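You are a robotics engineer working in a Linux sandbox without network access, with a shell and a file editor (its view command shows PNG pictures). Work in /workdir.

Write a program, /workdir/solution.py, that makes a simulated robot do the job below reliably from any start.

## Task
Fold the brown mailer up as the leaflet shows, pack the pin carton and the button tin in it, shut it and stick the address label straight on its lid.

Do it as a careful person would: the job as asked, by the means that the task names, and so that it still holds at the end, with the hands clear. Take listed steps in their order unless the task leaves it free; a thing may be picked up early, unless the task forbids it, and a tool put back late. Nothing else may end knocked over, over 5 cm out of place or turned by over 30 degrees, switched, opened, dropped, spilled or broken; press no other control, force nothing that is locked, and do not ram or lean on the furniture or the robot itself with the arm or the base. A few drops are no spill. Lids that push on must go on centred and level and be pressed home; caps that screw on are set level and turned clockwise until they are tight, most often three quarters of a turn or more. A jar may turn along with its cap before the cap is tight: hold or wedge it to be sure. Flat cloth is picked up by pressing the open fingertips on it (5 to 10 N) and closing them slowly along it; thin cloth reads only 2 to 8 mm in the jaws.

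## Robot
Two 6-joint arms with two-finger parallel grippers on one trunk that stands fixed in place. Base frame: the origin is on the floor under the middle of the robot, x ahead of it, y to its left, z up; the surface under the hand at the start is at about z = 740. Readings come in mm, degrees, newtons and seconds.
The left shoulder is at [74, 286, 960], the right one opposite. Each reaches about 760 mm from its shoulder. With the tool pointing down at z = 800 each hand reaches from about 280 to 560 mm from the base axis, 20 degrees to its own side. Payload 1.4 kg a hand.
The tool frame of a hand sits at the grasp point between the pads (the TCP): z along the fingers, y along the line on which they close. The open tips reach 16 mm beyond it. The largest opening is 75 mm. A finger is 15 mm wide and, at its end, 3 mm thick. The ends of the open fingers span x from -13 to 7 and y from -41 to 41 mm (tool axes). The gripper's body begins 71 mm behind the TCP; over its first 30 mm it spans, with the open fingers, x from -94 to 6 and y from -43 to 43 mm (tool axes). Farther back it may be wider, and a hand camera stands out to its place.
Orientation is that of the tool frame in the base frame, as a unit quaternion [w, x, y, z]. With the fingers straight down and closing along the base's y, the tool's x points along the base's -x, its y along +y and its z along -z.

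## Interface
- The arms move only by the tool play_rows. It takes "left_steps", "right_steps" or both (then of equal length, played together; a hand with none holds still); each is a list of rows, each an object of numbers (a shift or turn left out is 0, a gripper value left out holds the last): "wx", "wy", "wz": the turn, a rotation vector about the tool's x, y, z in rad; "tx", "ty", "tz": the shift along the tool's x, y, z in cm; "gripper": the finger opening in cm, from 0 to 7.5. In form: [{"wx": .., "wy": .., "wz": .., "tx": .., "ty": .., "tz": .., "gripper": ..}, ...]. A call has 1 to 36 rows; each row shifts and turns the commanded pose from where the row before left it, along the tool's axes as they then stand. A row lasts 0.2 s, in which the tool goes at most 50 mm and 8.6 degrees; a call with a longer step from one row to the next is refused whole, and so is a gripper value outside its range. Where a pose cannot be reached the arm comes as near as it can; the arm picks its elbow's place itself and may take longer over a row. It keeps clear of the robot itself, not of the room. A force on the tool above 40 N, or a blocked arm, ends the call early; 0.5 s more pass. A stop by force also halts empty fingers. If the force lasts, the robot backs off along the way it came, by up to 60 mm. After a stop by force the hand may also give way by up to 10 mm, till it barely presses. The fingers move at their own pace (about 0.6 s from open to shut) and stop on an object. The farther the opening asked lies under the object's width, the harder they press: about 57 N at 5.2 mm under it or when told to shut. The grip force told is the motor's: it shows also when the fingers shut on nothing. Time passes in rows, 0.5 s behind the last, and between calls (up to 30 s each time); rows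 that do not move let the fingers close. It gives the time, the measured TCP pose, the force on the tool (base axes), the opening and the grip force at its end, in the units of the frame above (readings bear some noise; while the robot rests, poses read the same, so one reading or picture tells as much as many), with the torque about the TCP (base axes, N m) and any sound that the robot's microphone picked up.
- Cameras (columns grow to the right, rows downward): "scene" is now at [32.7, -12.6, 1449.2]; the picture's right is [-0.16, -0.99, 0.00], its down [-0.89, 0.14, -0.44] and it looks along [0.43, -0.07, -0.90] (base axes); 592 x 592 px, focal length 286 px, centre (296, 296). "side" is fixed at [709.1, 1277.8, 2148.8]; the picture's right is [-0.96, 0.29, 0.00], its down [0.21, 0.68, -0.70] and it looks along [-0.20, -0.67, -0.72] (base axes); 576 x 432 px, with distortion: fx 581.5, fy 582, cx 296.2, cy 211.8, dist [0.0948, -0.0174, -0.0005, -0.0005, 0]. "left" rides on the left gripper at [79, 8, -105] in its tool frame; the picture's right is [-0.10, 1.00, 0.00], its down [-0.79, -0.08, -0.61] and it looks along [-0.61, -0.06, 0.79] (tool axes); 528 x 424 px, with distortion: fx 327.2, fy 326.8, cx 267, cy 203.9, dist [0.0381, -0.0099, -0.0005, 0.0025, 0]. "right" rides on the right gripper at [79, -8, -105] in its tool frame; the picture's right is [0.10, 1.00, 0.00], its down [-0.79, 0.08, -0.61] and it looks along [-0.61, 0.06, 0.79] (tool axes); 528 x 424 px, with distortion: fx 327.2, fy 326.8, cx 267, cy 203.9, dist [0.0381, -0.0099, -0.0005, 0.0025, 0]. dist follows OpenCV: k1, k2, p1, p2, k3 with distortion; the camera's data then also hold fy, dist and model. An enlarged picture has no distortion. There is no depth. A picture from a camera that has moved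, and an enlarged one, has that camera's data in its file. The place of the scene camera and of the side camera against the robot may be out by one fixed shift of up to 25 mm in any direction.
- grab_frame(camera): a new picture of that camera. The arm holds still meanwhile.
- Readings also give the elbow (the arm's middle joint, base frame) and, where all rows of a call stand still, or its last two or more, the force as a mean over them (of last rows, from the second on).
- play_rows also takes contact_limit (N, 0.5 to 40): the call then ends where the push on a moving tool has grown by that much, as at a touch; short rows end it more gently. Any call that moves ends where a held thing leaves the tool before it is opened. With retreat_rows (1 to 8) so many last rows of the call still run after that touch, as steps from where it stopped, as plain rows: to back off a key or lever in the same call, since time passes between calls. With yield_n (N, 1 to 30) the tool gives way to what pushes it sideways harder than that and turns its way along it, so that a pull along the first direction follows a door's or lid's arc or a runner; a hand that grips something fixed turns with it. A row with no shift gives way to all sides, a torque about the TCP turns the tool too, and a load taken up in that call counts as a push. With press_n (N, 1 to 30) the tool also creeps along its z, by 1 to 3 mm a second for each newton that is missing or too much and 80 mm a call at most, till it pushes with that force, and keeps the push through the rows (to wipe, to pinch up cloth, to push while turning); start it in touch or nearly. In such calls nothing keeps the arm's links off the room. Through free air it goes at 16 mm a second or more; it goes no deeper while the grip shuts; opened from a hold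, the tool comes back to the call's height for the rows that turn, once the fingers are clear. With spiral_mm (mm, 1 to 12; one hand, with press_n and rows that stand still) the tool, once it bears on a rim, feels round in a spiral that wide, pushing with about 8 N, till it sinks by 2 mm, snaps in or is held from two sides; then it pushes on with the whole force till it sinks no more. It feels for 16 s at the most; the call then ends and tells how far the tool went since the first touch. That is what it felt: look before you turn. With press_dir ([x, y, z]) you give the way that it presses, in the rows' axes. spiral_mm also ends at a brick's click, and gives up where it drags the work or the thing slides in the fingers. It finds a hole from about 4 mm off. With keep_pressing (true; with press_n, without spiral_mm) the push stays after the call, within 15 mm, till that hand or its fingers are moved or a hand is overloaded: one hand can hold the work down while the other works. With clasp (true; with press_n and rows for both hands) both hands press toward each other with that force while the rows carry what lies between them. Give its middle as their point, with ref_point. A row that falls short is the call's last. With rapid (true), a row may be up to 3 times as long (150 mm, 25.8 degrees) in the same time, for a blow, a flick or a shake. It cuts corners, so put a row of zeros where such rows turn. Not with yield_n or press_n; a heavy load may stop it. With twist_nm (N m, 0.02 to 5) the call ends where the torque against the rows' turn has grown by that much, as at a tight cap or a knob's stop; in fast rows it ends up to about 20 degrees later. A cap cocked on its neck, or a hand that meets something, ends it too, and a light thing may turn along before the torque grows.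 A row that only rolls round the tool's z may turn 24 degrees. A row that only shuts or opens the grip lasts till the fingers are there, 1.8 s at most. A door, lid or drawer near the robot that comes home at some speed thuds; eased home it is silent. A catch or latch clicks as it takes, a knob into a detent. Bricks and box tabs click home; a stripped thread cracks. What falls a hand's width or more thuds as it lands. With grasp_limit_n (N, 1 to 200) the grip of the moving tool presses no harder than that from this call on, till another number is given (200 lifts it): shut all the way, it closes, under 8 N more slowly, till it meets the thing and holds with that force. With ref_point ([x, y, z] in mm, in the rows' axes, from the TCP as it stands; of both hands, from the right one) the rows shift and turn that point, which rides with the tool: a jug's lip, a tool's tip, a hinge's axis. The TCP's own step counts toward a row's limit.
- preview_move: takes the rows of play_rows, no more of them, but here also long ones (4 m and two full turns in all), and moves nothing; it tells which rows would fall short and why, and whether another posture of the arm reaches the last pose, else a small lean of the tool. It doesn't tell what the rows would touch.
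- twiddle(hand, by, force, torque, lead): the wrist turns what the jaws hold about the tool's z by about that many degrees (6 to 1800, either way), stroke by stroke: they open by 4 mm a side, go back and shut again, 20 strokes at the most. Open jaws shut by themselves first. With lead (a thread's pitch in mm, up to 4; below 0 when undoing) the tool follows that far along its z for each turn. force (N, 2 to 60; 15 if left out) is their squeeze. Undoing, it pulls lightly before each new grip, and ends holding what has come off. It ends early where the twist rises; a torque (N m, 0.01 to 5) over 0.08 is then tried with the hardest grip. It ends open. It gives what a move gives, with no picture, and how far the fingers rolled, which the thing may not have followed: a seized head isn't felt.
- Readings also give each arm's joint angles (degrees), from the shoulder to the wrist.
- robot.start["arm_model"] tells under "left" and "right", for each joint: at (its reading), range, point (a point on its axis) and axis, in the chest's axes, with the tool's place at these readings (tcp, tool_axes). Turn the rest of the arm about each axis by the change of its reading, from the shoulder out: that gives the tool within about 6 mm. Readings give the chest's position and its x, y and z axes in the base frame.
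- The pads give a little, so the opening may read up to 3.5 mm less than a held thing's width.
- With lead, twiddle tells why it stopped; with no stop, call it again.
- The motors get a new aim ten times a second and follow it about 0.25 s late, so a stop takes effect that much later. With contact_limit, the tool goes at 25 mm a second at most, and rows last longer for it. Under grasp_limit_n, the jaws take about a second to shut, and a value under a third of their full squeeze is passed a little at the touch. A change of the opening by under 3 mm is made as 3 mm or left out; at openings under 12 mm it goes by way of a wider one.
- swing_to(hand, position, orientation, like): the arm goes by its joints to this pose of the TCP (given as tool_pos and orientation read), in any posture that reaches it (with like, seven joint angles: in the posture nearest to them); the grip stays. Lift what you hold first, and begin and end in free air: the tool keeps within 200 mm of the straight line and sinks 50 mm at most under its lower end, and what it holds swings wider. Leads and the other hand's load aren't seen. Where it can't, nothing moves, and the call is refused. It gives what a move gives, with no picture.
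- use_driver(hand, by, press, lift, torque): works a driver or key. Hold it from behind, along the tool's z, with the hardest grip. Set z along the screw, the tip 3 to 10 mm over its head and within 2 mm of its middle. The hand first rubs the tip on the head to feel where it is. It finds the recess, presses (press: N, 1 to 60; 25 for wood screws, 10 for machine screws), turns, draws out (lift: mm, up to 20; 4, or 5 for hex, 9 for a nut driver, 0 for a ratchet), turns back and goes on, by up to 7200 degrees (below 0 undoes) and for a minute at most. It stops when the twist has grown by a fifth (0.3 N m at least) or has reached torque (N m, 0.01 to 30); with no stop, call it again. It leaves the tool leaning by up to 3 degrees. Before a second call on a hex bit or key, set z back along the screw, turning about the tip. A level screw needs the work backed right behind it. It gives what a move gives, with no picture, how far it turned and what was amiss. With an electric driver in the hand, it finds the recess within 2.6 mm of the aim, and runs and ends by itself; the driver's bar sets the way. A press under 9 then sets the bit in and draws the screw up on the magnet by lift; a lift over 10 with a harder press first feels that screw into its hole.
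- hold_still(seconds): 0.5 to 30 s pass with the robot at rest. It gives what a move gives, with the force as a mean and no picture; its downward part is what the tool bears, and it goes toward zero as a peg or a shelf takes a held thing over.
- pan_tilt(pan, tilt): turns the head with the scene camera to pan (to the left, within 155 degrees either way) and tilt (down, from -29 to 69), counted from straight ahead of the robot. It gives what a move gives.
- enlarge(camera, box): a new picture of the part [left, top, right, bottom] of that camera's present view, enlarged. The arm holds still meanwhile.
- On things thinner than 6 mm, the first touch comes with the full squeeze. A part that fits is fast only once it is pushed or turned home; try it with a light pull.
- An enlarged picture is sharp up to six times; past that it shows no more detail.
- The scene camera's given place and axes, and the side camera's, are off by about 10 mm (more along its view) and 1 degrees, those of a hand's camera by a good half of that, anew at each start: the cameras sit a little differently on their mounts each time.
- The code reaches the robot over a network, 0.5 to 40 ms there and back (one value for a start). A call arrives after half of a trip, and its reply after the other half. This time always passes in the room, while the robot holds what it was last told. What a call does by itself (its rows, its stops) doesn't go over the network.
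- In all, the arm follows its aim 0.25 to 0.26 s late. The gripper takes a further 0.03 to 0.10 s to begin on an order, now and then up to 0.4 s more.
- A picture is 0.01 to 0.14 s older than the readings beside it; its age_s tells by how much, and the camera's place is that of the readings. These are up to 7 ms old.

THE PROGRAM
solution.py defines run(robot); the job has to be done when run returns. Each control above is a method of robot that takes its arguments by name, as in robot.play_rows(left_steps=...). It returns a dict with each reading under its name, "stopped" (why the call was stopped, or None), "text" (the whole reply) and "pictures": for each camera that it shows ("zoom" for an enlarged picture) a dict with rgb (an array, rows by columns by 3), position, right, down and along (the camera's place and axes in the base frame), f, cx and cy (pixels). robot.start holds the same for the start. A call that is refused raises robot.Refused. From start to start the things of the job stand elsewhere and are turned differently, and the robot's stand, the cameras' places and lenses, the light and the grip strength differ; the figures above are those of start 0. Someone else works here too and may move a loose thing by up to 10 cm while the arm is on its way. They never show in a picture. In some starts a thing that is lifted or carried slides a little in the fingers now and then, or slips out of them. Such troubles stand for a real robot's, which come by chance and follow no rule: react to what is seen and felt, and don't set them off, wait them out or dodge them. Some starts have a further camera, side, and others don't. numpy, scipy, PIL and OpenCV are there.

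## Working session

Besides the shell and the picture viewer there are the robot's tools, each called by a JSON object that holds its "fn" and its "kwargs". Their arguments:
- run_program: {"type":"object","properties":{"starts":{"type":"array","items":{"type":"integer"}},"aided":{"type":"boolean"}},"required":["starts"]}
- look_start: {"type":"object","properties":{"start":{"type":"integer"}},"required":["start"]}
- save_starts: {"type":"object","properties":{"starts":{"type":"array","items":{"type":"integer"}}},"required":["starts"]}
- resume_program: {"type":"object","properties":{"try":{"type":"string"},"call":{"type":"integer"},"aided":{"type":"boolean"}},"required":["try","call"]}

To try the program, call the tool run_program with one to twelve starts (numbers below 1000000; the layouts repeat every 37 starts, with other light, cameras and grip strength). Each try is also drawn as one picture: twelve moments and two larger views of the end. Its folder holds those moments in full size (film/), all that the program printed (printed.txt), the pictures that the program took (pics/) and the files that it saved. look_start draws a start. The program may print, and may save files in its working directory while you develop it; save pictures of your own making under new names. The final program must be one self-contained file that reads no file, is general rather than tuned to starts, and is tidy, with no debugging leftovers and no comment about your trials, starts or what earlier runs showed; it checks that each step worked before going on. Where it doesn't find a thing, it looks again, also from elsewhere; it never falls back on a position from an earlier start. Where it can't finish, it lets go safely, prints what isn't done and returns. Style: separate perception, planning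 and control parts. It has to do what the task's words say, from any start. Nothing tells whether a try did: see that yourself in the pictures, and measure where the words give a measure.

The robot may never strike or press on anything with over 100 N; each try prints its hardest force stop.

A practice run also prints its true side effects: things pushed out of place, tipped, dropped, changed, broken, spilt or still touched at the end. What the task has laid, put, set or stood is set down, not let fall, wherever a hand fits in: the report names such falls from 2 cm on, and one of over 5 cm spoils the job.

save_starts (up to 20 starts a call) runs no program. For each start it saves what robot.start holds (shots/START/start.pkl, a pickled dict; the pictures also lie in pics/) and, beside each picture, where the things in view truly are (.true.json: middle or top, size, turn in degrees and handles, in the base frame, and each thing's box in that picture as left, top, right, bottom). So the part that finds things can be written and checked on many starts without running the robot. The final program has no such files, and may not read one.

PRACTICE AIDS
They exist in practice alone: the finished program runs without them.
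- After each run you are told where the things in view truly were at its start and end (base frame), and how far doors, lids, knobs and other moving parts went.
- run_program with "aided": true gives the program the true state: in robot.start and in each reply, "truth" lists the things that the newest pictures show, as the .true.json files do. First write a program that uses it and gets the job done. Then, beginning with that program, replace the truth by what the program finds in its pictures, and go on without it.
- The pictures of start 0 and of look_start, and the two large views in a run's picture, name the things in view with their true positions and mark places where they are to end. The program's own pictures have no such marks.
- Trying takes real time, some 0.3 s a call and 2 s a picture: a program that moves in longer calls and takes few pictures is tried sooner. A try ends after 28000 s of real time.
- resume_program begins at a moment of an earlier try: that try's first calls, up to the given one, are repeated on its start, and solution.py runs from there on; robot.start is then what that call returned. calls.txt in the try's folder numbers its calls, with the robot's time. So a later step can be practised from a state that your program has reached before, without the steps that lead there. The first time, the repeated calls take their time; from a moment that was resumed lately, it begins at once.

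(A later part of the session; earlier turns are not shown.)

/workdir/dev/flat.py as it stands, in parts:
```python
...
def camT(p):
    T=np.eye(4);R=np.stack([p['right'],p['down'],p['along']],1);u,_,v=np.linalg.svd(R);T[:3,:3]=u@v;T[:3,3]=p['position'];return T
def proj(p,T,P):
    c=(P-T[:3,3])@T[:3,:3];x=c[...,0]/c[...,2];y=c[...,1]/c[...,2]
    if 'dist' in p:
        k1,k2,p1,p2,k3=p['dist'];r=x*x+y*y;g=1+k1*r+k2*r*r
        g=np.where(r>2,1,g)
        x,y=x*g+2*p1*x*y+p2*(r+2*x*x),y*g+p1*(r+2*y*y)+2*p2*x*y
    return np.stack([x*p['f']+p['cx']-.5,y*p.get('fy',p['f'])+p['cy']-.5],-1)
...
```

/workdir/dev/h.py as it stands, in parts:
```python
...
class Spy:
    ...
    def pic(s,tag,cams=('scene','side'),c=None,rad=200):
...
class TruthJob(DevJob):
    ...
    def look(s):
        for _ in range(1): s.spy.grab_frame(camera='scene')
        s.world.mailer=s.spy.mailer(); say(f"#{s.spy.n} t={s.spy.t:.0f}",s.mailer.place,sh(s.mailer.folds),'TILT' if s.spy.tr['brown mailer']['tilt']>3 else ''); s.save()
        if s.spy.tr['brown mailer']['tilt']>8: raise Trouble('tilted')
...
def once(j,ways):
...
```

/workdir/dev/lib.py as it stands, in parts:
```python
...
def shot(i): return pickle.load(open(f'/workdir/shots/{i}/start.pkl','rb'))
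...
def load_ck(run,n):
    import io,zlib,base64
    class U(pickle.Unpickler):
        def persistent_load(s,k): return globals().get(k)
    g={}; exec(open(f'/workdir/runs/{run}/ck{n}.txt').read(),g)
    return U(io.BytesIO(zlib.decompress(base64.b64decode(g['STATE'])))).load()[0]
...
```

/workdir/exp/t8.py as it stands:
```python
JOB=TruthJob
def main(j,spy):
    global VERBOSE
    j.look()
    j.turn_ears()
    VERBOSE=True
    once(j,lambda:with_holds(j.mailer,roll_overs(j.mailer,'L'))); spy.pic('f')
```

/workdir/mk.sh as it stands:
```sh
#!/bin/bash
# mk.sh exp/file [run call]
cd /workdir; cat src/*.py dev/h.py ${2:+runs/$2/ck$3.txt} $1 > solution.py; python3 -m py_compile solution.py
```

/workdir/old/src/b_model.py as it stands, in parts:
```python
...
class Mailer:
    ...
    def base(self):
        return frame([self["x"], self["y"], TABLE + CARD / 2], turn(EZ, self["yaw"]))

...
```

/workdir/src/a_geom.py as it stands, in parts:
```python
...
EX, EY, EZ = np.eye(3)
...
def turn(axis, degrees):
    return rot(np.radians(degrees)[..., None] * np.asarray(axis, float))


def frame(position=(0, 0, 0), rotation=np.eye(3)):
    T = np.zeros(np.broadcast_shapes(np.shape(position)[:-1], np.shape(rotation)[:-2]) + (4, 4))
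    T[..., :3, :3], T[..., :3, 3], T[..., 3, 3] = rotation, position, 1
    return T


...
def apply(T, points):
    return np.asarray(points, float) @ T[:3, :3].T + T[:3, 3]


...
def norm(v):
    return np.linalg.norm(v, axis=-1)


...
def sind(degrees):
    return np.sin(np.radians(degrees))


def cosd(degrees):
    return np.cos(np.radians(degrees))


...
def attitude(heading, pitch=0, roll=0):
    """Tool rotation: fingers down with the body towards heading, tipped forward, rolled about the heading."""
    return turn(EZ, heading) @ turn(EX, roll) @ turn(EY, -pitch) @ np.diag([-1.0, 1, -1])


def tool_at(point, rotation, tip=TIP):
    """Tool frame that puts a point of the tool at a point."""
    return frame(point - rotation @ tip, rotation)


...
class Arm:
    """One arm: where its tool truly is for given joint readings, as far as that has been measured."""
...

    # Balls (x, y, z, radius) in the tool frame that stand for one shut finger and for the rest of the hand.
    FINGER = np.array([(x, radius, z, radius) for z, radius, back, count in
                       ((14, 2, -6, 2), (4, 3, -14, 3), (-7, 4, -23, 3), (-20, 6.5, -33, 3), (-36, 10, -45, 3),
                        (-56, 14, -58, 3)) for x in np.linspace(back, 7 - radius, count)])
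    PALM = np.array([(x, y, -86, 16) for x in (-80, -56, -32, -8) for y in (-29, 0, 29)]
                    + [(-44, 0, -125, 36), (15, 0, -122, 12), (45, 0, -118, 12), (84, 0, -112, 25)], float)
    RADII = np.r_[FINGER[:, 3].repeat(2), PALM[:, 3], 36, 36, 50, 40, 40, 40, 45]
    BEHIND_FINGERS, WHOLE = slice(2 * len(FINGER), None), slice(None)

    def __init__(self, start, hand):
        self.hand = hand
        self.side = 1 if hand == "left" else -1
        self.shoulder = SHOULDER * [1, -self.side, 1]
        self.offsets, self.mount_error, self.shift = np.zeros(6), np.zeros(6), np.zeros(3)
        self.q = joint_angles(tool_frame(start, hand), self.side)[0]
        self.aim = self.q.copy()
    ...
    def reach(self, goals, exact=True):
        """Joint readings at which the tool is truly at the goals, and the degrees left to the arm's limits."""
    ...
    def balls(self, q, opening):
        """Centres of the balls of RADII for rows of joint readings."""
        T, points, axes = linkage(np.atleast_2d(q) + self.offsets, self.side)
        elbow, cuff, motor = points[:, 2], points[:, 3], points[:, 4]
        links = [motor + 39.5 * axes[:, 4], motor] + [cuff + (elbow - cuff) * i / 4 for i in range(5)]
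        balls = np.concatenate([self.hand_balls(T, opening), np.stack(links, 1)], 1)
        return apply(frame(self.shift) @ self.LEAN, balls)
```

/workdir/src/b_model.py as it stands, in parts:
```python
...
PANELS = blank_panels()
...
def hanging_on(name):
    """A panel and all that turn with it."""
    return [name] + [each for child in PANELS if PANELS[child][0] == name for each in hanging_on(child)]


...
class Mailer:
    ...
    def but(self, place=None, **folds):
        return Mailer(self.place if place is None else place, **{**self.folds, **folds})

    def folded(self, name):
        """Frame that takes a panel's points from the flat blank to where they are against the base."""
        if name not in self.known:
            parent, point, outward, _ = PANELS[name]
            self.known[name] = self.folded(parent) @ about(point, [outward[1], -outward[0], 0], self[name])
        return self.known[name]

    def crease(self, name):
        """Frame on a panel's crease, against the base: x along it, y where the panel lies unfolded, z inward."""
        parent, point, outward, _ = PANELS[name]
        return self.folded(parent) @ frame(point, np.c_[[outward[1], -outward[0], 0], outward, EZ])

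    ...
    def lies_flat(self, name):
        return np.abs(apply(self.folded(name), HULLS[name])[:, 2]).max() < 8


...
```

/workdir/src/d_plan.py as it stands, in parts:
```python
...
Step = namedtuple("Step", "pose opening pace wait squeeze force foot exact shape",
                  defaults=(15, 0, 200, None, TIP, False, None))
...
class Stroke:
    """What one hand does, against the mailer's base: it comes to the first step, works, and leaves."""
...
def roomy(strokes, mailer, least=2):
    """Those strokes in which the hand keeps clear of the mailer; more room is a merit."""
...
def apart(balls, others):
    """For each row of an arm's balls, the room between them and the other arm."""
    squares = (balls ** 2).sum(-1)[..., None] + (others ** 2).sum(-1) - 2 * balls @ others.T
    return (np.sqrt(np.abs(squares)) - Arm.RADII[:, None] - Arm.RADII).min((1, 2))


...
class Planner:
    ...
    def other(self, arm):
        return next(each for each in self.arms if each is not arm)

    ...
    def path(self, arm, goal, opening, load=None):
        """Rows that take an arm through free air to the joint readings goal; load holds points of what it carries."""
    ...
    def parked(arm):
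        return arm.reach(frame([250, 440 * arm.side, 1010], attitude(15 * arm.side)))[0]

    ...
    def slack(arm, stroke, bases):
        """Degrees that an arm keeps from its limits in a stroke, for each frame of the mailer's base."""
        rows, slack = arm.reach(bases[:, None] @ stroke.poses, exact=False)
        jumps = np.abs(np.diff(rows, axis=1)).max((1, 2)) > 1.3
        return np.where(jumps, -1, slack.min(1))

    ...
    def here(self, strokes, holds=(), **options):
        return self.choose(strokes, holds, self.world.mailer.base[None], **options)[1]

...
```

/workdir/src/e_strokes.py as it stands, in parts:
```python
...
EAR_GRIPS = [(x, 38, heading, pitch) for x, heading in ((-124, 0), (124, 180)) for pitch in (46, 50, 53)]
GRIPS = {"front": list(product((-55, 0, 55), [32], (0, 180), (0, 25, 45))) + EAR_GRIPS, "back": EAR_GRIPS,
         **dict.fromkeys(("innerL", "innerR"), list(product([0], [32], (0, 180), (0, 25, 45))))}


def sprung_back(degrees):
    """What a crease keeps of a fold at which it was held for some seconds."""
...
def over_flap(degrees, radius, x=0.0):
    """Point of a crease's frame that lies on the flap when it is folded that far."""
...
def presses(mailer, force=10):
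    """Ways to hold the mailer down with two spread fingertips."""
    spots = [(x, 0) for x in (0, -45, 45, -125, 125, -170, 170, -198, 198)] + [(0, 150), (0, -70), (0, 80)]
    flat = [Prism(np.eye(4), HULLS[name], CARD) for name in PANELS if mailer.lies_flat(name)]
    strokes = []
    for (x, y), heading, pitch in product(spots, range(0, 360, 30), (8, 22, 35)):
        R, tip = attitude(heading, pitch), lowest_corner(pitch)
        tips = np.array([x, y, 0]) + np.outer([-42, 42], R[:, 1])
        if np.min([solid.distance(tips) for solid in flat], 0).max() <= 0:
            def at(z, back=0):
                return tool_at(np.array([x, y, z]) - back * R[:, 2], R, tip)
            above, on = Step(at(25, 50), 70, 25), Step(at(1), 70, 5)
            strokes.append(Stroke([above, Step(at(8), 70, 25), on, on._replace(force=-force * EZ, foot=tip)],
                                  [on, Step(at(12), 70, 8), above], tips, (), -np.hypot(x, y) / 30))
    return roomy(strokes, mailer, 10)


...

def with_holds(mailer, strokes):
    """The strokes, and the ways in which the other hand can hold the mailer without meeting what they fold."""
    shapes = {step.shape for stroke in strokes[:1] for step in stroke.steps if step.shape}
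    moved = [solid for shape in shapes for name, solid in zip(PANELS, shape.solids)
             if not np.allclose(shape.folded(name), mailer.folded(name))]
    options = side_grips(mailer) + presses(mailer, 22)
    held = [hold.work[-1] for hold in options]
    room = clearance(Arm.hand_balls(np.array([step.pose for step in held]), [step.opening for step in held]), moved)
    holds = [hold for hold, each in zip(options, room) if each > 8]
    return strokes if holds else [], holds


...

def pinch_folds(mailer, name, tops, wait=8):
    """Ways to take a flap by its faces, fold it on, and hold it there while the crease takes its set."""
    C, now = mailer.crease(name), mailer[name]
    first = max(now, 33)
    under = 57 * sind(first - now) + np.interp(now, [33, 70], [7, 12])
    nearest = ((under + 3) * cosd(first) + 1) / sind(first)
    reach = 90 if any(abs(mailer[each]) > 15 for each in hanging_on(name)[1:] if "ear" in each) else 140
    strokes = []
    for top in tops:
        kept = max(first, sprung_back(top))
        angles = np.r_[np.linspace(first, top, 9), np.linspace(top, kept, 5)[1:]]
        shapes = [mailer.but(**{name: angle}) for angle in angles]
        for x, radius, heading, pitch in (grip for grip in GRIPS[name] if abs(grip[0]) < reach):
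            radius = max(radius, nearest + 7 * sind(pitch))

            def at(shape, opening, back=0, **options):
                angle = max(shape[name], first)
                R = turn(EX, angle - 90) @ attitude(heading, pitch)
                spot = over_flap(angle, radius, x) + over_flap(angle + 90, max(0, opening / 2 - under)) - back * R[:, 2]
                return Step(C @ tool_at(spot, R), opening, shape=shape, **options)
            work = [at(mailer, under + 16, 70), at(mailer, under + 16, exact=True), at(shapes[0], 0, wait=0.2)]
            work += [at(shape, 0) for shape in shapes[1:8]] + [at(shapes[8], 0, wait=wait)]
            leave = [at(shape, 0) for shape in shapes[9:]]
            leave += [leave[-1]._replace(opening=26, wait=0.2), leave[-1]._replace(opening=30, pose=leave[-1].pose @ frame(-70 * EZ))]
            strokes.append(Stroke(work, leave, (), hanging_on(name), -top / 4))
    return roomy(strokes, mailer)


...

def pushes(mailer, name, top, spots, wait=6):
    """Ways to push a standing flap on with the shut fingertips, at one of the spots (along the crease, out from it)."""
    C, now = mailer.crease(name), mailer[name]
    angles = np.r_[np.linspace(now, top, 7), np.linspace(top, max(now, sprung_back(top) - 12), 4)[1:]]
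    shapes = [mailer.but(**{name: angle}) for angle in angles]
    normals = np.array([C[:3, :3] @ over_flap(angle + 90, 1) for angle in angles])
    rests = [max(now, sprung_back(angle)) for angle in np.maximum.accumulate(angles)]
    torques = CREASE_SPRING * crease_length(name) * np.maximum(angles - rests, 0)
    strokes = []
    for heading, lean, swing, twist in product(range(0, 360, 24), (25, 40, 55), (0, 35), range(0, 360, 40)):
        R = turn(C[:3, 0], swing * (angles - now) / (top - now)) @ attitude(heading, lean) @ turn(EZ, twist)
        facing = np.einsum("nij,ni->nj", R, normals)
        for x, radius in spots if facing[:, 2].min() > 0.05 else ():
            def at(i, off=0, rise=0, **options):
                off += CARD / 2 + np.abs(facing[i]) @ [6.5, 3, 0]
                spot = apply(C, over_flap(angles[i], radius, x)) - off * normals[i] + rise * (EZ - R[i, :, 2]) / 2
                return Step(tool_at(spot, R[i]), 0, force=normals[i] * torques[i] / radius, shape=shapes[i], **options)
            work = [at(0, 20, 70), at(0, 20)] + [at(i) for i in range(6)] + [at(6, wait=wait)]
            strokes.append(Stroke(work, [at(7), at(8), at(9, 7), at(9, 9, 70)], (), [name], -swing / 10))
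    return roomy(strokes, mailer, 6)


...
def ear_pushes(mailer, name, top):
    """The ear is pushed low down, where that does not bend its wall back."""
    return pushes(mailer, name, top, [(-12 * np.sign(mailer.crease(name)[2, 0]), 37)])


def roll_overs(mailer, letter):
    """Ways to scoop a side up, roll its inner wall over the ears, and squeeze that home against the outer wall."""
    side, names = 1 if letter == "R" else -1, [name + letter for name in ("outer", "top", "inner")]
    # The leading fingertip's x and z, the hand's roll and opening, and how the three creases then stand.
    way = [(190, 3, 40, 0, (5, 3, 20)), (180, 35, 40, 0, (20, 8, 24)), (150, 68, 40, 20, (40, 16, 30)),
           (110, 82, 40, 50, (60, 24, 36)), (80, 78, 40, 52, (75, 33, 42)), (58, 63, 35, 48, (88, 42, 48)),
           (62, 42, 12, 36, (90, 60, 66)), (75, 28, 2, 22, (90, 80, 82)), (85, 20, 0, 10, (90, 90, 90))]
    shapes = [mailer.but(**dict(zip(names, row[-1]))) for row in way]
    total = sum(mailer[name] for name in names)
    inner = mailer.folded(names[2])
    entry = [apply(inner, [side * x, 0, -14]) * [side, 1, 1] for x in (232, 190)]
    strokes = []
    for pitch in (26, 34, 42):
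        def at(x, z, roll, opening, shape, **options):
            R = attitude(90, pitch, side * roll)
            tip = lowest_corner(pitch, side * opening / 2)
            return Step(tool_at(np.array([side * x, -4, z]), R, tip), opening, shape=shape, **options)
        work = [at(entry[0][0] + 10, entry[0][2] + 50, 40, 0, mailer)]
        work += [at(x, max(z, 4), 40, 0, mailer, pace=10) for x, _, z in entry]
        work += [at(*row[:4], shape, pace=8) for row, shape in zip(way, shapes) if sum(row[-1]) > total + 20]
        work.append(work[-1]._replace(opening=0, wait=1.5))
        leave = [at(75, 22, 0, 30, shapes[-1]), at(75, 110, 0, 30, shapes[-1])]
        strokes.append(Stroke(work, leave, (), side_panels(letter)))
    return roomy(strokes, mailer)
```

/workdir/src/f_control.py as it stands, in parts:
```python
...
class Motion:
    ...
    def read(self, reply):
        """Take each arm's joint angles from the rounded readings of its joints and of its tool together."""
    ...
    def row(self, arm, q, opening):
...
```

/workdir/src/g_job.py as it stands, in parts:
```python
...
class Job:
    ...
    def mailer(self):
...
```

```bash
cd /workdir && ls runs/055_start28/ runs/055_start28/film; tail -5 runs/055_start28/calls.txt | cut -c1-300; cat > /tmp/a.py <<'E'
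exec(open('/workdir/dev/lib.py').read())
d=load_ck('055_start28',157); P=d['planner']; W=d['world']; m=W.mailer
p=P.here(*with_holds(m,ear_pushes(m,'front_earR',145)))
h=p.helper; h.aim=h.reach(m.base@p.hold.work[-1].pose)[0]; h.opening=70
a=p.arm; a.aim=P.parked(a)
rows=P.path(a,a.reach(m.base@p.stroke.work[0].pose)[0],0)
O=h.balls(h.aim,70)[0]
for r in rows:
    B=a.balls(r,0)[0]; D=norm(B[:,None]-O)-Arm.RADII[:,None]-Arm.RADII; i,j=np.unravel_index(D.argmin(),D.shape); print(np.degrees(r).round(),round(D.min()),i,j,B[i].round(),O[j].round())
print(np.degrees(h.aim))
E
python3 /tmp/a.py
```

```text
runs/055_start28/:
calls.txt
ck138.txt
ck148.txt
ck157.txt
film
film.png
pics
printed.txt
solution.py

runs/055_start28/film:
00_303s.png
01_320s.png
02_338s.png
03_360s.png
04_384s.png
05_405s.png
06_416s.png
07_440s.png
08_443s.png
09_471s.png
10_486s.png
11_499s.png
158 488.8 s play_rows
159 493.7 s play_rows
160 497.7 s play_rows
161 498.4 s play_rows
162 499.1 s play_rows
[-27.   2.  97.  78.  92. -10.] 436 36 34 [ 357. -410. 1090.] [529. -26. 884.]
[-20.   3.  98.  75.  95.  -4.] 405 36 34 [ 378. -385. 1082.] [529. -26. 884.]
[-13.   4.  99.  72.  98.   3.] 372 36 34 [ 397. -357. 1075.] [529. -26. 884.]
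[ -6.   5.  99.  69. 101.  10.] 339 36 34 [ 412. -325. 1068.] [529. -26. 884.]
[  1.   6. 100.  66. 104.  16.] 305 36 34 [ 423. -292. 1063.] [529. -26. 884.]
[  8.   7. 101.  63. 107.  23.] 272 36 34 [ 430. -256. 1058.] [529. -26. 884.]
[ 15.   8. 102.  60. 110.  30.] 233 51 52 [ 410. -203. 1130.] [497.  72. 993.]
[ 22.   9. 102.  57. 113.  36.] 196 51 52 [ 401. -160. 1122.] [497.  72. 993.]
[ 27.  12. 103.  54. 115.  41.] 165 51 52 [ 398. -128. 1108.] [497.  72. 993.]
[ 32.  15. 103.  50. 117.  45.] 136 51 52 [ 391.  -95. 1094.] [497.  72. 993.]
[ 36.  17. 103.  47. 118.  50.] 112 51 53 [ 381.  -63. 1079.] [ 444.  100. 1013.]
[ 41.  20. 103.  44. 120.  55.] 86 51 53 [ 367.  -33. 1063.] [ 444.  100. 1013.]
[ 46.  23. 103.  41. 122.  59.] 62 51 54 [ 349.   -3. 1048.] [ 391.  128. 1032.]
[ 51.  25. 103.  38. 124.  64.] 45 51 54 [ 329.   25. 1032.] [ 391.  128. 1032.]
[ 55.  28. 103.  35. 125.  69.] 40 51 55 [ 305.   51. 1015.] [ 338.  156. 1051.]
[ 60.  30. 103.  32. 127.  73.] 38 51 55 [278.  74. 999.] [ 338.  156. 1051.]
[ 27.4  66.2  56.   31.6  67.9 -37.1]
```

View /workdir/runs/055_start28/film/11_499s.png

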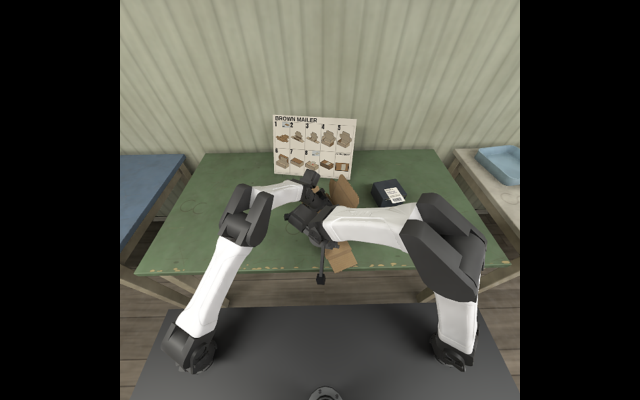

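```bash
cd /workdir && ls runs/055_start28/pics | tail -4; cat >> /tmp/a.py <<'E'
sys.path.insert(0,'/workdir/dev'); import flat
f=sorted(glob.glob('/workdir/runs/055_start28/pics/*scene.json'))[-1]; c=json.load(open(f)); print(c)
im=cv2.imread('/workdir/runs/055_start28/film/11_499s.png')[:,120:520]; im=cv2.resize(im,(1776,1776),interpolation=cv2.INTER_CUBIC)
cam=shot(28)['pictures']['scene']; T=flat.camT(cam); k=1776/cam['rgb'].shape[0]
for B in (O,a.balls(rows[-2],0)[0]):
    uv=flat.proj(cam,T,B)*k; z=(B-T[:3,3])@T[:3,2]
    for i in range(46,len(B)): cv2.circle(im,tuple(uv[i].astype(int)),int(Arm.RADII[i]/z[i]*cam['f']*k),(0,255,255),1)
cv2.imwrite('/tmp/o.png',im[650:1350,400:1300])
E
python3 /tmp/a.py | tail -1
```

```text
187_scene.json
187_scene.png
197_scene.json
197_scene.png
{'position': [56.8, -1.7, 1471.5], 'right': [-0.0166, -0.9999, 0.0], 'down': [-0.7657, 0.0127, -0.6431], 'along': [0.643, -0.0107, -0.7658], 'f': 284.9, 'cx': 296.0, 'cy': 296.0, 'age_s': 0.025}
```

View /tmp/o.png

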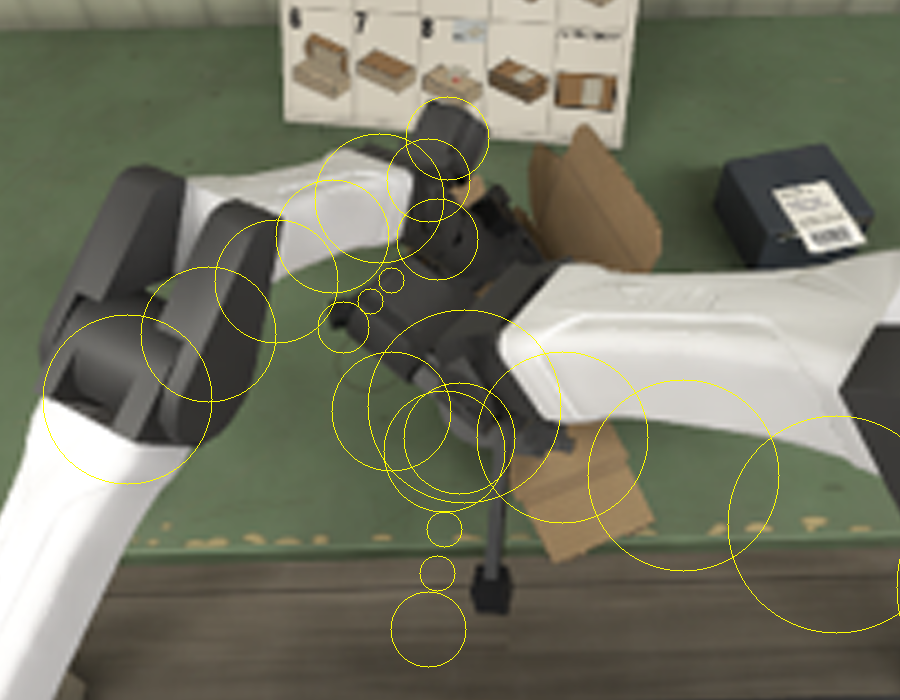

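```bash
cd /workdir && python3 - <<'E'
s=open('src/a_geom.py').read()
s=s.replace("    BEHIND_FINGERS, WHOLE","    BERTH = RADII + np.r_[np.zeros(len(RADII) - 7), 8, 22, 15, 22, 25, 28, 25]  # kept from the other arm\n    BEHIND_FINGERS, WHOLE")
open('src/a_geom.py','w').write(s)
s=open('src/d_plan.py').read()
s=s.replace("- Arm.RADII[:, None] - Arm.RADII)","- Arm.BERTH[:, None] - Arm.BERTH)")
open('src/d_plan.py','w').write(s)
E
./mk.sh exp/t8.py 055_start28 157
```

```text
(no output)
```

{"fn": "resume_program", "kwargs": {"try": "055_start28", "call": 157, "aided": true}}

```text
start 28: the program ran to its end; ended at 559 s after 22 calls; force stops 0; side effects: none; picture: runs/056_start28/film.png
truly, at the start (base frame, mm): brown mailer middle [403.0, -1.0, 741.0], turned -98.0 degrees; pin carton middle [676.0, 223.0, 748.0], turned -140.0 degrees; brown mailer inside top [406.0, -2.0, 743.0], turned -98.0 degrees; button tin middle [388.0, 336.0, 748.0], turned 18.0 degrees; address label middle [608.0, -337.0, 815.0], turned -78.0 degrees; brown mailer right front ear middle [307.0, -103.0, 741.0], turned to -0.0 degrees (shut 90.0, open 0.0); brown mailer left front ear middle [337.0, 122.0, 741.0], turned to -0.0 degrees (shut 90.0, open 0.0); brown mailer right outer wall middle [386.0, -123.0, 741.0], turned to -0.0 degrees (shut 90.0, open 0.0); brown mailer left wall top middle [423.0, 152.0, 741.0], turned to 0.0 degrees (shut 90.0, open 0.0); brown mailer left inner wall middle [427.0, 184.0, 741.0], turned to 0.0 degrees (shut 90.0, open 0.0); brown mailer left outer wall middle [419.0, 120.0, 741.0], turned to -0.0 degrees (shut 90.0, open 0.0); brown mailer right wall top middle [382.0, -155.0, 741.0], turned to 0.0 degrees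 (shut 90.0, open 0.0); brown mailer front wall middle [321.0, 10.0, 741.0], turned to -0.0 degrees (shut 90.0, open 0.0); brown mailer right inner wall middle [378.0, -186.0, 741.0], turned to 0.0 degrees (shut 90.0, open 0.0); brown mailer right back ear middle [468.0, -125.0, 741.0], turned to 0.0 degrees (shut 90.0, open 0.0); brown mailer left back ear middle [498.0, 101.0, 741.0], turned to 0.0 degrees (shut 90.0, open 0.0)
truly, at the end (base frame, mm): brown mailer middle [429.0, -3.0, 741.0], turned -90.0 degrees; pin carton middle [676.0, 223.0, 748.0], turned -140.0 degrees; brown mailer inside top [433.0, -3.0, 743.0], turned -90.0 degrees; button tin middle [388.0, 336.0, 748.0], turned 18.0 degrees; address label middle [608.0, -337.0, 815.0], turned -78.0 degrees; brown mailer front wall middle [371.0, -3.0, 770.0], turned to 80.9 degrees (shut 90.0, open 0.0); brown mailer left front ear middle [371.0, 111.0, 769.0], turned to -0.9 degrees (shut 90.0, open 0.0); brown mailer back wall middle [490.0, -4.0, 770.0], turned to 76.0 degrees (shut 90.0, open 0.0); brown mailer lid middle [509.0, -4.0, 849.0], turned to 0.8 degrees (shut 90.0, open 0.0); brown mailer left lid wing middle [510.0, 99.0, 849.0], turned to -0.0 degrees (shut 90.0, open 0.0); brown mailer left outer wall middle [430.0, 119.0, 742.0], turned to 0.6 degrees (shut 90.0, open 0.0); brown mailer left back ear middle [493.0, 110.0, 768.0], turned to -4.2 degrees (shut 90.0, open 0.0); brown mailer left wall top middle [431.0, 151.0, 742.0], turned to 1.1 degrees (shut 90.0, open 0.0); brown mailer right front ear middle [393.0, -95.0, 773.0], turned to 84.3 degrees (shut 90.0, open 0.0); brown mailer left inner wall middle [431.0, 175.0, 762.0], turned to 42.8 degrees (shut 90.0, open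 0.0); brown mailer tuck flap middle [527.0, -4.0, 925.0], turned to -0.0 degrees (shut 90.0, open 0.0)
truly, parts that move: brown mailer right front ear turns from 90 (shut) to 0 (open) degrees: -0 at the start, -0.9 to 143.5 on the way, 84.3 at the end; brown mailer left front ear turns from 90 (shut) to 0 (open) degrees: -0 at the start, -0.9 to -0 on the way, -0.9 at the end; brown mailer right outer wall turns from 90 (shut) to 0 (open) degrees: -0 at the start, -0 to 0.2 on the way, 0 at the end; brown mailer left wall top turns from 90 (shut) to 0 (open) degrees: 0 at the start, 0 to 1.1 on the way, 1.1 at the end; brown mailer left inner wall turns from 90 (shut) to 0 (open) degrees: 0 at the start, 0 to 42.8 on the way, 42.8 at the end; brown mailer left outer wall turns from 90 (shut) to 0 (open) degrees: -0 at the start, -0 to 0.6 on the way, 0.6 at the end; brown mailer right wall top turns from 90 (shut) to 0 (open) degrees: 0 at the start, 0 to 0 on the way, -0 at the end; brown mailer front wall turns from 90 (shut) to 0 (open) degrees: -0 at the start, -0 to 83.8 on the way, 80.9 at the end
#158 t=0 [ 509.  -19. -159.] front=84 back=76 beR=83 iL=43 beL=-4 
  do right z=[-0.4  0.1 -0.9] at=[ 91. -64. 109.] n=26  cpu=3
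#169 t=517 [429.  -3. -90.] front=83 back=76 beR=83 iL=43 beL=-4 
  do right z=[-0.8  0.2 -0.6] at=[167. -93.  78.] n=13 hold [-45.   0.  18.] cpu=5
#179 t=559 [429.  -3. -90.] front=81 back=76 beR=83 feR=84 iL=43 beL=-4 
+ what)
<run_path>.Trouble: there is no room on the table for turning an ear in

real 68 cpu 6
```

```bash
cd /workdir && python3 - <<'E'
s=open('src/e_strokes.py').read()
s=s.replace("[(-12 * np.sign(mailer.crease(name)[2, 0]), 37)]","[(height * np.sign(mailer.crease(name)[2, 0]), 37) for height in (-12, 4)]")
s=s.replace("        for x, radius in spots if facing[:, 2].min() > 0.05 else ():","        for rank, (x, radius) in enumerate(spots if facing[:, 2].min() > 0.05 else ()):")
s=s.replace("(), [name], -swing / 10))","(), [name], -swing / 10 - 10 * rank))")
open('src/e_strokes.py','w').write(s)
E
cat > /tmp/a.py <<'E'
exec(open('/workdir/dev/lib.py').read())
d=load_ck('056_start28',179); P=d['planner']; W=d['world']; m=W.mailer
for n in ('back_earL','front_earL'):
    S,H=with_holds(m,ear_pushes(m,n,145)); print(len(S),len(H),P.here(S) is not None,P.here(S,H) is not None)
    print({tuple(s.poses[2][:3,2].round(1)) for s in S})
    print(max(P.slack(P.arms[0],s,m.base[None])[0] for s in S))
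E
python3 /tmp/a.py
```

```text
3 31 False False
{(0.7, -0.3, -0.6), (0.5, -0.6, -0.6)}
-1.0
35 31 True True
{(0.4, 0.5, -0.8), (0.7, 0.3, -0.6), (0.5, 0.6, -0.6), (0.6, 0.3, -0.8), (0.3, 0.3, -0.9)}
41.49654648295389
```

```bash
cd /workdir && python3 - <<'E'
s=open('src/e_strokes.py').read()
s=s.replace("facing[:, 2].min() > 0.05 else","facing[0, 2] > -0.4 and facing[6, 2] > 0 else")
open('src/e_strokes.py','w').write(s)
E
python3 /tmp/a.py | cut -c1-200; ./mk.sh exp/t8.py 056_start28 179
```

```text
13 31 True True
{(0.4, 0.0, -0.9), (0.7, -0.3, -0.6), (0.6, 0.0, -0.8), (0.8, 0.0, -0.6), (0.5, -0.6, -0.6)}
22.077216863436668
109 31 True True
{(0.1, 0.4, -0.9), (0.2, 0.6, -0.8), (0.4, 0.5, -0.8), (0.7, 0.3, -0.6), (0.4, 0.0, -0.9), (-0.3, -0.2, -0.9), (0.5, 0.6, -0.6), (0.6, 0.3, -0.8), (0.6, 0.0, -0.8), (0.6, -0.3, -0.8), (0.8, 0.0, -0.6)
49.38247929377306
```

{"fn": "resume_program", "kwargs": {"try": "056_start28", "call": 179, "aided": true}}

```text
start 28: the program ran to its end; ended at 700 s after 46 calls; force stops 0; side effects: none; picture: runs/057_start28/film.png
truly, at the start (base frame, mm): brown mailer middle [403.0, -1.0, 741.0], turned -98.0 degrees; pin carton middle [676.0, 223.0, 748.0], turned -140.0 degrees; brown mailer inside top [406.0, -2.0, 743.0], turned -98.0 degrees; button tin middle [388.0, 336.0, 748.0], turned 18.0 degrees; address label middle [608.0, -337.0, 815.0], turned -78.0 degrees; brown mailer right front ear middle [307.0, -103.0, 741.0], turned to -0.0 degrees (shut 90.0, open 0.0); brown mailer left front ear middle [337.0, 122.0, 741.0], turned to -0.0 degrees (shut 90.0, open 0.0); brown mailer right outer wall middle [386.0, -123.0, 741.0], turned to -0.0 degrees (shut 90.0, open 0.0); brown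 mailer left wall top middle [423.0, 152.0, 741.0], turned to 0.0 degrees (shut 90.0, open 0.0); brown mailer left inner wall middle [427.0, 184.0, 741.0], turned to 0.0 degrees (shut 90.0, open 0.0); brown mailer left outer wall middle [419.0, 120.0, 741.0], turned to -0.0 degrees (shut 90.0, open 0.0); brown mailer right wall top middle [382.0, -155.0, 741.0], turned to 0.0 degrees (shut 90.0, open 0.0); brown mailer front wall middle [321.0, 10.0, 741.0], turned to -0.0 degrees (shut 90.0, open 0.0); brown mailer right inner wall middle [378.0, -186.0, 741.0], turned to 0.0 degrees (shut 90.0, open 0.0); brown mailer right back ear middle [468.0, -125.0, 741.0], turned to 0.0 degrees (shut 90.0, open 0.0); brown mailer left back ear middle [498.0, 101.0, 741.0], turned to 0.0 degrees (shut 90.0, open 0.0)
truly, at the end (base frame, mm): brown mailer middle [430.0, -3.0, 742.0], turned -90.0 degrees; pin carton middle [676.0, 223.0, 748.0], turned -140.0 degrees; brown mailer inside top [434.0, -3.0, 743.0], turned -90.0 degrees; button tin middle [388.0, 336.0, 748.0], turned 18.0 degrees; address label middle [608.0, -337.0, 815.0], turned -78.0 degrees; brown mailer right inner wall middle [429.0, -190.0, 742.0], turned to 0.3 degrees (shut 90.0, open 0.0); brown mailer right wall top middle [429.0, -158.0, 742.0], turned to -0.4 degrees (shut 90.0, open 0.0); brown mailer right outer wall middle [429.0, -126.0, 742.0], turned to 0.0 degrees (shut 90.0, open 0.0); brown mailer right back ear middle [470.0, -96.0, 775.0], turned to 83.0 degrees (shut 90.0, open 0.0); brown mailer right front ear middle [392.0, -95.0, 774.0], turned to 84.2 degrees (shut 90.0, open 0.0); brown mailer right lid wing middle [517.0, -107.0, 847.0], turned to -0.3 degrees (shut 90.0,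 open 0.0); brown mailer front wall middle [370.0, -3.0, 770.0], turned to 77.7 degrees (shut 90.0, open 0.0); brown mailer back wall middle [493.0, -4.0, 769.0], turned to 71.8 degrees (shut 90.0, open 0.0); brown mailer lid middle [518.0, -4.0, 847.0], turned to 0.7 degrees (shut 90.0, open 0.0); brown mailer tuck flap middle [541.0, -4.0, 921.0], turned to -0.0 degrees (shut 90.0, open 0.0); label feeder middle [648.0, -329.0, 777.0], turned -78.0 degrees
truly, parts that move: brown mailer right front ear turns from 90 (shut) to 0 (open) degrees: -0 at the start, -0.9 to 143.5 on the way, 84.2 at the end; brown mailer left front ear turns from 90 (shut) to 0 (open) degrees: -0 at the start, -0.9 to 150.1 on the way, 88.5 at the end; brown mailer right outer wall turns from 90 (shut) to 0 (open) degrees: -0 at the start, -0.2 to 4.9 on the way, 0 at the end; brown mailer left wall top turns from 90 (shut) to 0 (open) degrees: 0 at the start, -0.1 to 9.9 on the way, -0.1 at the end; brown mailer left inner wall turns from 90 (shut) to 0 (open) degrees: 0 at the start, 0 to 119.6 on the way, 66 at the end; brown mailer left outer wall turns from 90 (shut) to 0 (open) degrees: -0 at the start, -0 to 10.6 on the way, 0.1 at the end; brown mailer right wall top turns from 90 (shut) to 0 (open) degrees: 0 at the start, -0.4 to 0.2 on the way, -0.4 at the end; brown mailer front wall turns from 90 (shut) to 0 (open) degrees: -0 at the start, -0 to 83.7 on the way, 77.7 at the end
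#180 t=0 [429.  -3. -90.] front=81 back=76 beR=83 feR=84 iL=43 beL=-4 
  do left z=[ 0.6  0.  -0.8] at=[-158.   92.   99.] n=13 hold [173.  -2.  18.] cpu=4
#190 t=603 [430.  -3. -90.] front=81 back=72 beR=83 feR=84 iL=43 beL=83 
  do left z=[ 0.4 -0.2 -0.9] at=[-146.  -74.   94.] n=13 hold [174.   2.  18.] cpu=7
#199 t=644 [430.  -3. -90.] front=78 back=72 beR=83 feR=84 iL=43 beL=83 feL=88 
  do left z=[ 0.6  0.4 -0.7] at=[-242.   -5.  105.] n=13 hold [174.  -0.  18.] cpu=8
    201 r tip=[163.  -0.  14.] e=[-1. -0.  2.] F=[ 1. -2.  3.] w=70/0 B=[0. 0.],0,0 
    202 r tip=[164.   1.   7.] e=[-1.  1.  2.] F=[ 1. -1.  2.] w=70/0 B=[0. 0.],0,0 
    203 r tip=[167.  -4.   2.] e=[-23.  14.  16.] F=[ 0.  1. 21.] w=70/0 B=[0. 0.],0,0 
    205 l tip=[-224.    3.   44.] e=[-1.  1.  0.] F=[-0. -0.  2.] w=0/37 B=[0. 0.],0,0 
    206 l tip=[-193.    4.   13.] e=[-1.  2. -1.] F=[-0.  1.  2.] w=0/37 B=[0. 0.],0,0 
    207 l tip=[-165.    3.   60.] e=[-4.  2. -4.] F=[-2. -0. -4.] w=20/0 B=[1. 0.],0,5 iL=72 tL=8 oR=5 oL=11
    208 l tip=[-135.    4.   64.] e=[-4.  2. -4.] F=[-2.  1. -2.] w=50/0 B=[0. 0.],0,0 iL=87 oL=2
    209 l tip=[-106.    4.   60.] e=[-4.  2. -3.] F=[-3. -2.  3.] w=50/1 B=[0. 0.],0,0 iL=120 oL=8
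    210 l tip=[-81.   4.  52.] e=[-2.  2.  0.] F=[-2. -4.  1.] w=48/0 B=[0. 0.],0,0 iL=66
    211 l tip=[-82.   4.  41.] e=[-1.  2. -0.] F=[-2. -4.  1.] w=36/0 B=[0. 0.],0,0 
    212 l tip=[-87.   4.  29.] e=[-1.  3. -1.] F=[-2. -3.  2.] w=21/0 B=[0. 0.],0,0 
    213 l tip=[-91.   4.  22.] e=[-1.  2. -1.] F=[-2. -3.  1.] w=9/0 B=[0. 0.],0,0 
    214 l tip=[-91.   5.  23.] e=[-1.  4. -0.] F=[-3. -4.  0.] w=1/55 B=[0. 0.],0,0 
    215 l tip=[-91.   5.  23.] e=[-1.  3. -1.] F=[-0.  0. -2.] w=30/0 B=[0. 0.],0,0 
    216 l tip=[-92.   4. 109.] e=[-1.  2. -4.] F=[-0.  0. -2.] w=30/0 B=[0. 0.],0,0 
    218 r tip=[164.   1.   6.] e=[-0.  1.  1.] F=[ 1. -0. -1.] w=70/0 B=[0. 0.],0,0 
    219 r tip=[165.   0.  15.] e=[-0.  0. -0.] F=[-1.  0. -3.] w=70/0 B=[0. 0.],0,0 
    220 r tip=[192.  -0.  69.] e=[-1. -0. -1.] F=[-1.  1. -3.] w=70/0 B=[0. 0.],0,0 
#221 t=700 [430.  -3. -90.] front=78 back=72 beR=83 feR=84 iL=66 beL=83 feL=88 
real 133 cpu 8
```

```bash
cd /workdir && python3 - <<'E'
s=open('src/e_strokes.py').read()
a=s.index('def pinch_folds'); b=s.index('def pushes')
s=s[:a]+'''def gripped(mailer, name):
    """The mailer once a flap is between shut fingers, which cannot lie as low as the flap can."""
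    return mailer.but(**{name: max(mailer[name], 33)}) if mailer.lies_flat(PANELS[name][0]) else mailer


def pinches(mailer, name, course, way_back, wait=0, press=0, merit=0):
    """Ways to take a flap by its faces and to lead the mailer through the shapes of a course and of the way back."""
    first = gripped(mailer, name)
    under = 57 * sind(first[name] - mailer[name]) + np.interp(first.slope(name), [33, 70], [7, 12])
    nearest = ((under + 3) * cosd(first.slope(name)) + 1) / sind(first.slope(name))
    reach = 90 if any(abs(mailer[each]) > 15 for each in hanging_on(name)[1:] if "ear" in each) else 140
    strokes = []
    for x, radius, heading, pitch in (grip for grip in GRIPS[name] if abs(grip[0]) < reach):
        radius = max(radius, nearest + 7 * sind(pitch))

        def at(shape, opening, back=0, **options):
            angle = shape[name]
            R = turn(EX, angle - 90) @ attitude(heading, pitch)
            spot = over_flap(angle, radius, x) + over_flap(angle + 90, max(0, opening / 2 - under)) - back * R[:, 2]
            return Step(shape.crease(name) @ tool_at(spot, R), opening, shape=shape, **options)
        work = [at(first, under + 16, 70)._replace(shape=mailer), at(first, under + 16, exact=True), at(first, 0, wait=0.2)]
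        work += [at(shape, 0, force=-press * EZ if press else None) for shape in course]
        work[-1] = work[-1]._replace(wait=wait)
        leave = [at(shape, 0) for shape in way_back]
        leave += [leave[-1]._replace(opening=26, wait=0.2), leave[-1]._replace(opening=30, pose=leave[-1].pose @ frame(-70 * EZ))]
        strokes.append(Stroke(work, leave, (), hanging_on(name), merit))
    return roomy(strokes, mailer)


def pinch_folds(mailer, name, tops, wait=8):
    """Ways to fold a pinched flap on, and to hold it there while the crease takes its set."""
    first, strokes = gripped(mailer, name), []
    for top in tops:
        folded, kept = mailer.but(**{name: top}), mailer.but(**{name: max(first[name], sprung_back(top))})
        strokes += pinches(mailer, name, first.towards(folded, 8), folded.towards(kept, 4), wait, merit=-top / 4)
    return strokes


def wall_nudges(mailer, name):
    """Ways to lean a wall in until its ears stand on the base."""
    if name == "front":
        return pinches(mailer, name, [mailer.but(front=95)], [mailer.but(front=88)], 2)
    return pinches(mailer, "lid", [mailer.but(back=93, lid=14)], [mailer.but(back=88, lid=0)], 2, 2)


def side_lifts(mailer, letter):
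    """Ways to draw an outer wall up by its inner wall."""
    outer, top, inner = (name + letter for name in ("outer", "top", "inner"))
    first = gripped(mailer, inner)
    up, kept = (mailer.but(**{outer: angle, inner: min(mailer[inner], 48)}) for angle in (92, sprung_back(92)))
    return pinches(mailer, inner, first.towards(up, 8), up.towards(kept, 3), 3)


'''+s[b:]
s=s.replace('''"back": EAR_GRIPS,
''','''"back": EAR_GRIPS,
         "lid": list(product((-112, 112), [62], (0, 180), (0, 20, 40, 55))),
''')
a=s.index('    way = [(190'); b=s.index('    strokes = []\n    for pitch in (26')
s=s[:a]+'''    way = [(110, 82, 40, 50, (70, 10, 40)), (80, 78, 40, 52, (85, 15, 42)), (58, 63, 35, 48, (90, 30, 55)),
           (62, 42, 12, 36, (90, 60, 66)), (75, 28, 2, 22, (90, 80, 82)), (85, 20, 0, 10, (90, 90, 90))]
    shapes = [mailer.but(**dict(zip(names, row[-1]))) for row in way]
    entry = apply(mailer.folded(names[2]), [side * 195, 0, -22]) * [side, 1, 1]
'''+s[b:]
a=s.index('        work = [at(entry[0][0]'); b=s.index('        work.append(work[-1]._replace(opening=0')
s=s[:a]+'''        work = [at(entry[0] + 20, entry[2] + 50, 40, 40, mailer), at(entry[0], entry[2], 40, 40, mailer)]
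        work += [at(*row[:4], shape, pace=8) for row, shape in zip(way, shapes) if row[0] < entry[0]]
'''+s[b:]
s=s.replace('''def with_holds(mailer, strokes):''','''def with_holds(mailer, strokes, within=250):''')
s=s.replace("if each > 8]","if each > 8 and abs(hold.poses[2, 0, 3]) < within]")
open('src/e_strokes.py','w').write(s)
s=open('src/b_model.py').read()
s=s.replace('''    def folded(self, name):''','''    def towards(self, other, count):
        """Shapes that lead in equal steps to another one."""
        return [self.but(**{name: self[name] + (other[name] - self[name]) * (i + 1) / count for name in PANELS})
                for i in range(count)]

    def slope(self, name):
        """Degrees between a panel and the base."""
        return np.degrees(np.arccos(np.clip(self.folded(name)[2, 2], -1, 1)))

    def folded(self, name):''')
open('src/b_model.py','w').write(s)
E
cat > exp/t8.py <<'E'
JOB=TruthJob
def main(j,spy):
    global VERBOSE
    j.look()
    once(j,lambda:with_holds(j.mailer,side_lifts(j.mailer,'L'),100)); spy.pic('l')
    for n in ('front','back'): once(j,lambda:(wall_nudges(j.mailer,n),()))
    VERBOSE=True
    once(j,lambda:with_holds(j.mailer,roll_overs(j.mailer,'L'),135)); spy.pic('f')
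E
cat > /tmp/a.py <<'E'
exec(open('/workdir/dev/lib.py').read())
d=load_ck('057_start28',199); P=d['planner']; W=d['world']; m=W.mailer
def chk(S,H=()): p=P.here(S,H); print(len(S),len(H),P.here(S) is not None,p is not None,p and p.hold and p.hold.poses[2][:3,2:].T)
chk(*with_holds(m,side_lifts(m,'L'),100))
m=W.mailer=m.but(outerL=48)
chk(wall_nudges(m,'front'));chk(wall_nudges(m,'back'))
m=W.mailer=m.but(front=84,back=84)
chk(*with_holds(m,roll_overs(m,'L'),100));chk(*with_holds(m,roll_overs(m,'L'),135))
E
python3 /tmp/a.py;  ./mk.sh exp/t8.py 057_start28 199
```

```text
0 0 False False None
13 0 True True None
8 0 False False None
0 0 False False None
0 0 False False None
```

```bash
cd /workdir && cat > /tmp/a.py <<'E'
exec(open('/workdir/dev/lib.py').read())
d=load_ck('057_start28',199); P=d['planner']; W=d['world']; m=W.mailer
S=side_lifts(m,'L'); print([(s.poses[2][:3,2],s.poses[2][:3,0],P.slack(P.arms[0],s,m.base[None])) for s in S])
for mm in (m,m.but(front=84,back=84)):
  print([(h.poses[2][0,3].round(),h.poses[2][:3,2],h.poses[2][:3,0],P.slack(P.arms[1],h,m.base[None])) for h in presses(mm) if 0<=h.poses[2][0,3]<135])
m=W.mailer=m.but(outerL=48)
print([(s.poses[2][:3,2],s.poses[2][:3,0],[a.reach(m.base@s.poses)[1].round() for a in P.arms][int(s.poses[2][0,3]>0)]) for s in wall_nudges(m,'back')])
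m=W.mailer=m.but(front=84,back=84)
print(len(roll_overs(m,'L')))
E
python3 /tmp/a.py
```

```text
[(array([ 0.7,  0.4, -0.6]), array([ 0.3, -0.9, -0.3]), array([-5.7])), (array([ 0.5,  0.7, -0.5]), array([ 0.5, -0.7, -0.5]), array([14.7]))]
[(0.0, array([ 0.2,  0.3, -0.9]), array([-0.5, -0.8, -0.4]), array([36.6])), (0.0, array([ 0. ,  0.4, -0.9]), array([-0. , -0.9, -0.4]), array([52.1])), (129.0, array([ 0.1,  0. , -1. ]), array([-1. ,  0. , -0.1]), array([3.2])), (129.0, array([-0.6,  0. , -0.8]), array([ 0.8, -0. , -0.6]), array([44.6]))]
[]
[(array([ 0.3, -0.3, -0.9]), array([-0.9, -0.1, -0.3]), array([-22., -17., -17.,  52.,  20.,  20.,   4.])), (array([ 0.6, -0.2, -0.7]), array([-0.8, -0.2, -0.6]), array([-20., -17., -17.,  47.,  33.,  33.,  17.])), (array([ 0.8, -0.2, -0.5]), array([-0.6, -0.2, -0.8]), array([-20.,   2.,  -0.,  38.,  34.,  34.,  22.])), (array([ 0. , -0.3, -1. ]), array([ 1., -0.,  0.]), array([-27., -22., -22.,   7.,  11.,  11.,  -6.])), (array([ 0. , -0.3, -1. ]), array([-1.,  0.,  0.]), array([-25., -19., -19.,   5.,   8.,   8.,   2.])), (array([-0.3, -0.3, -0.9]), array([ 0.9, -0.1, -0.3]), array([-20., -17., -17.,  55.,  26.,  26.,  10.])), (array([-0.6, -0.2, -0.7]), array([ 0.8, -0.2, -0.6]), array([-19., -17., -17.,  49.,  36.,  36.,  20.])), (array([-0.8, -0.2, -0.5]), array([ 0.6, -0.2, -0.8]), array([-20.,   7.,   6.,  35.,  32.,  32.,  22.]))]
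3
```

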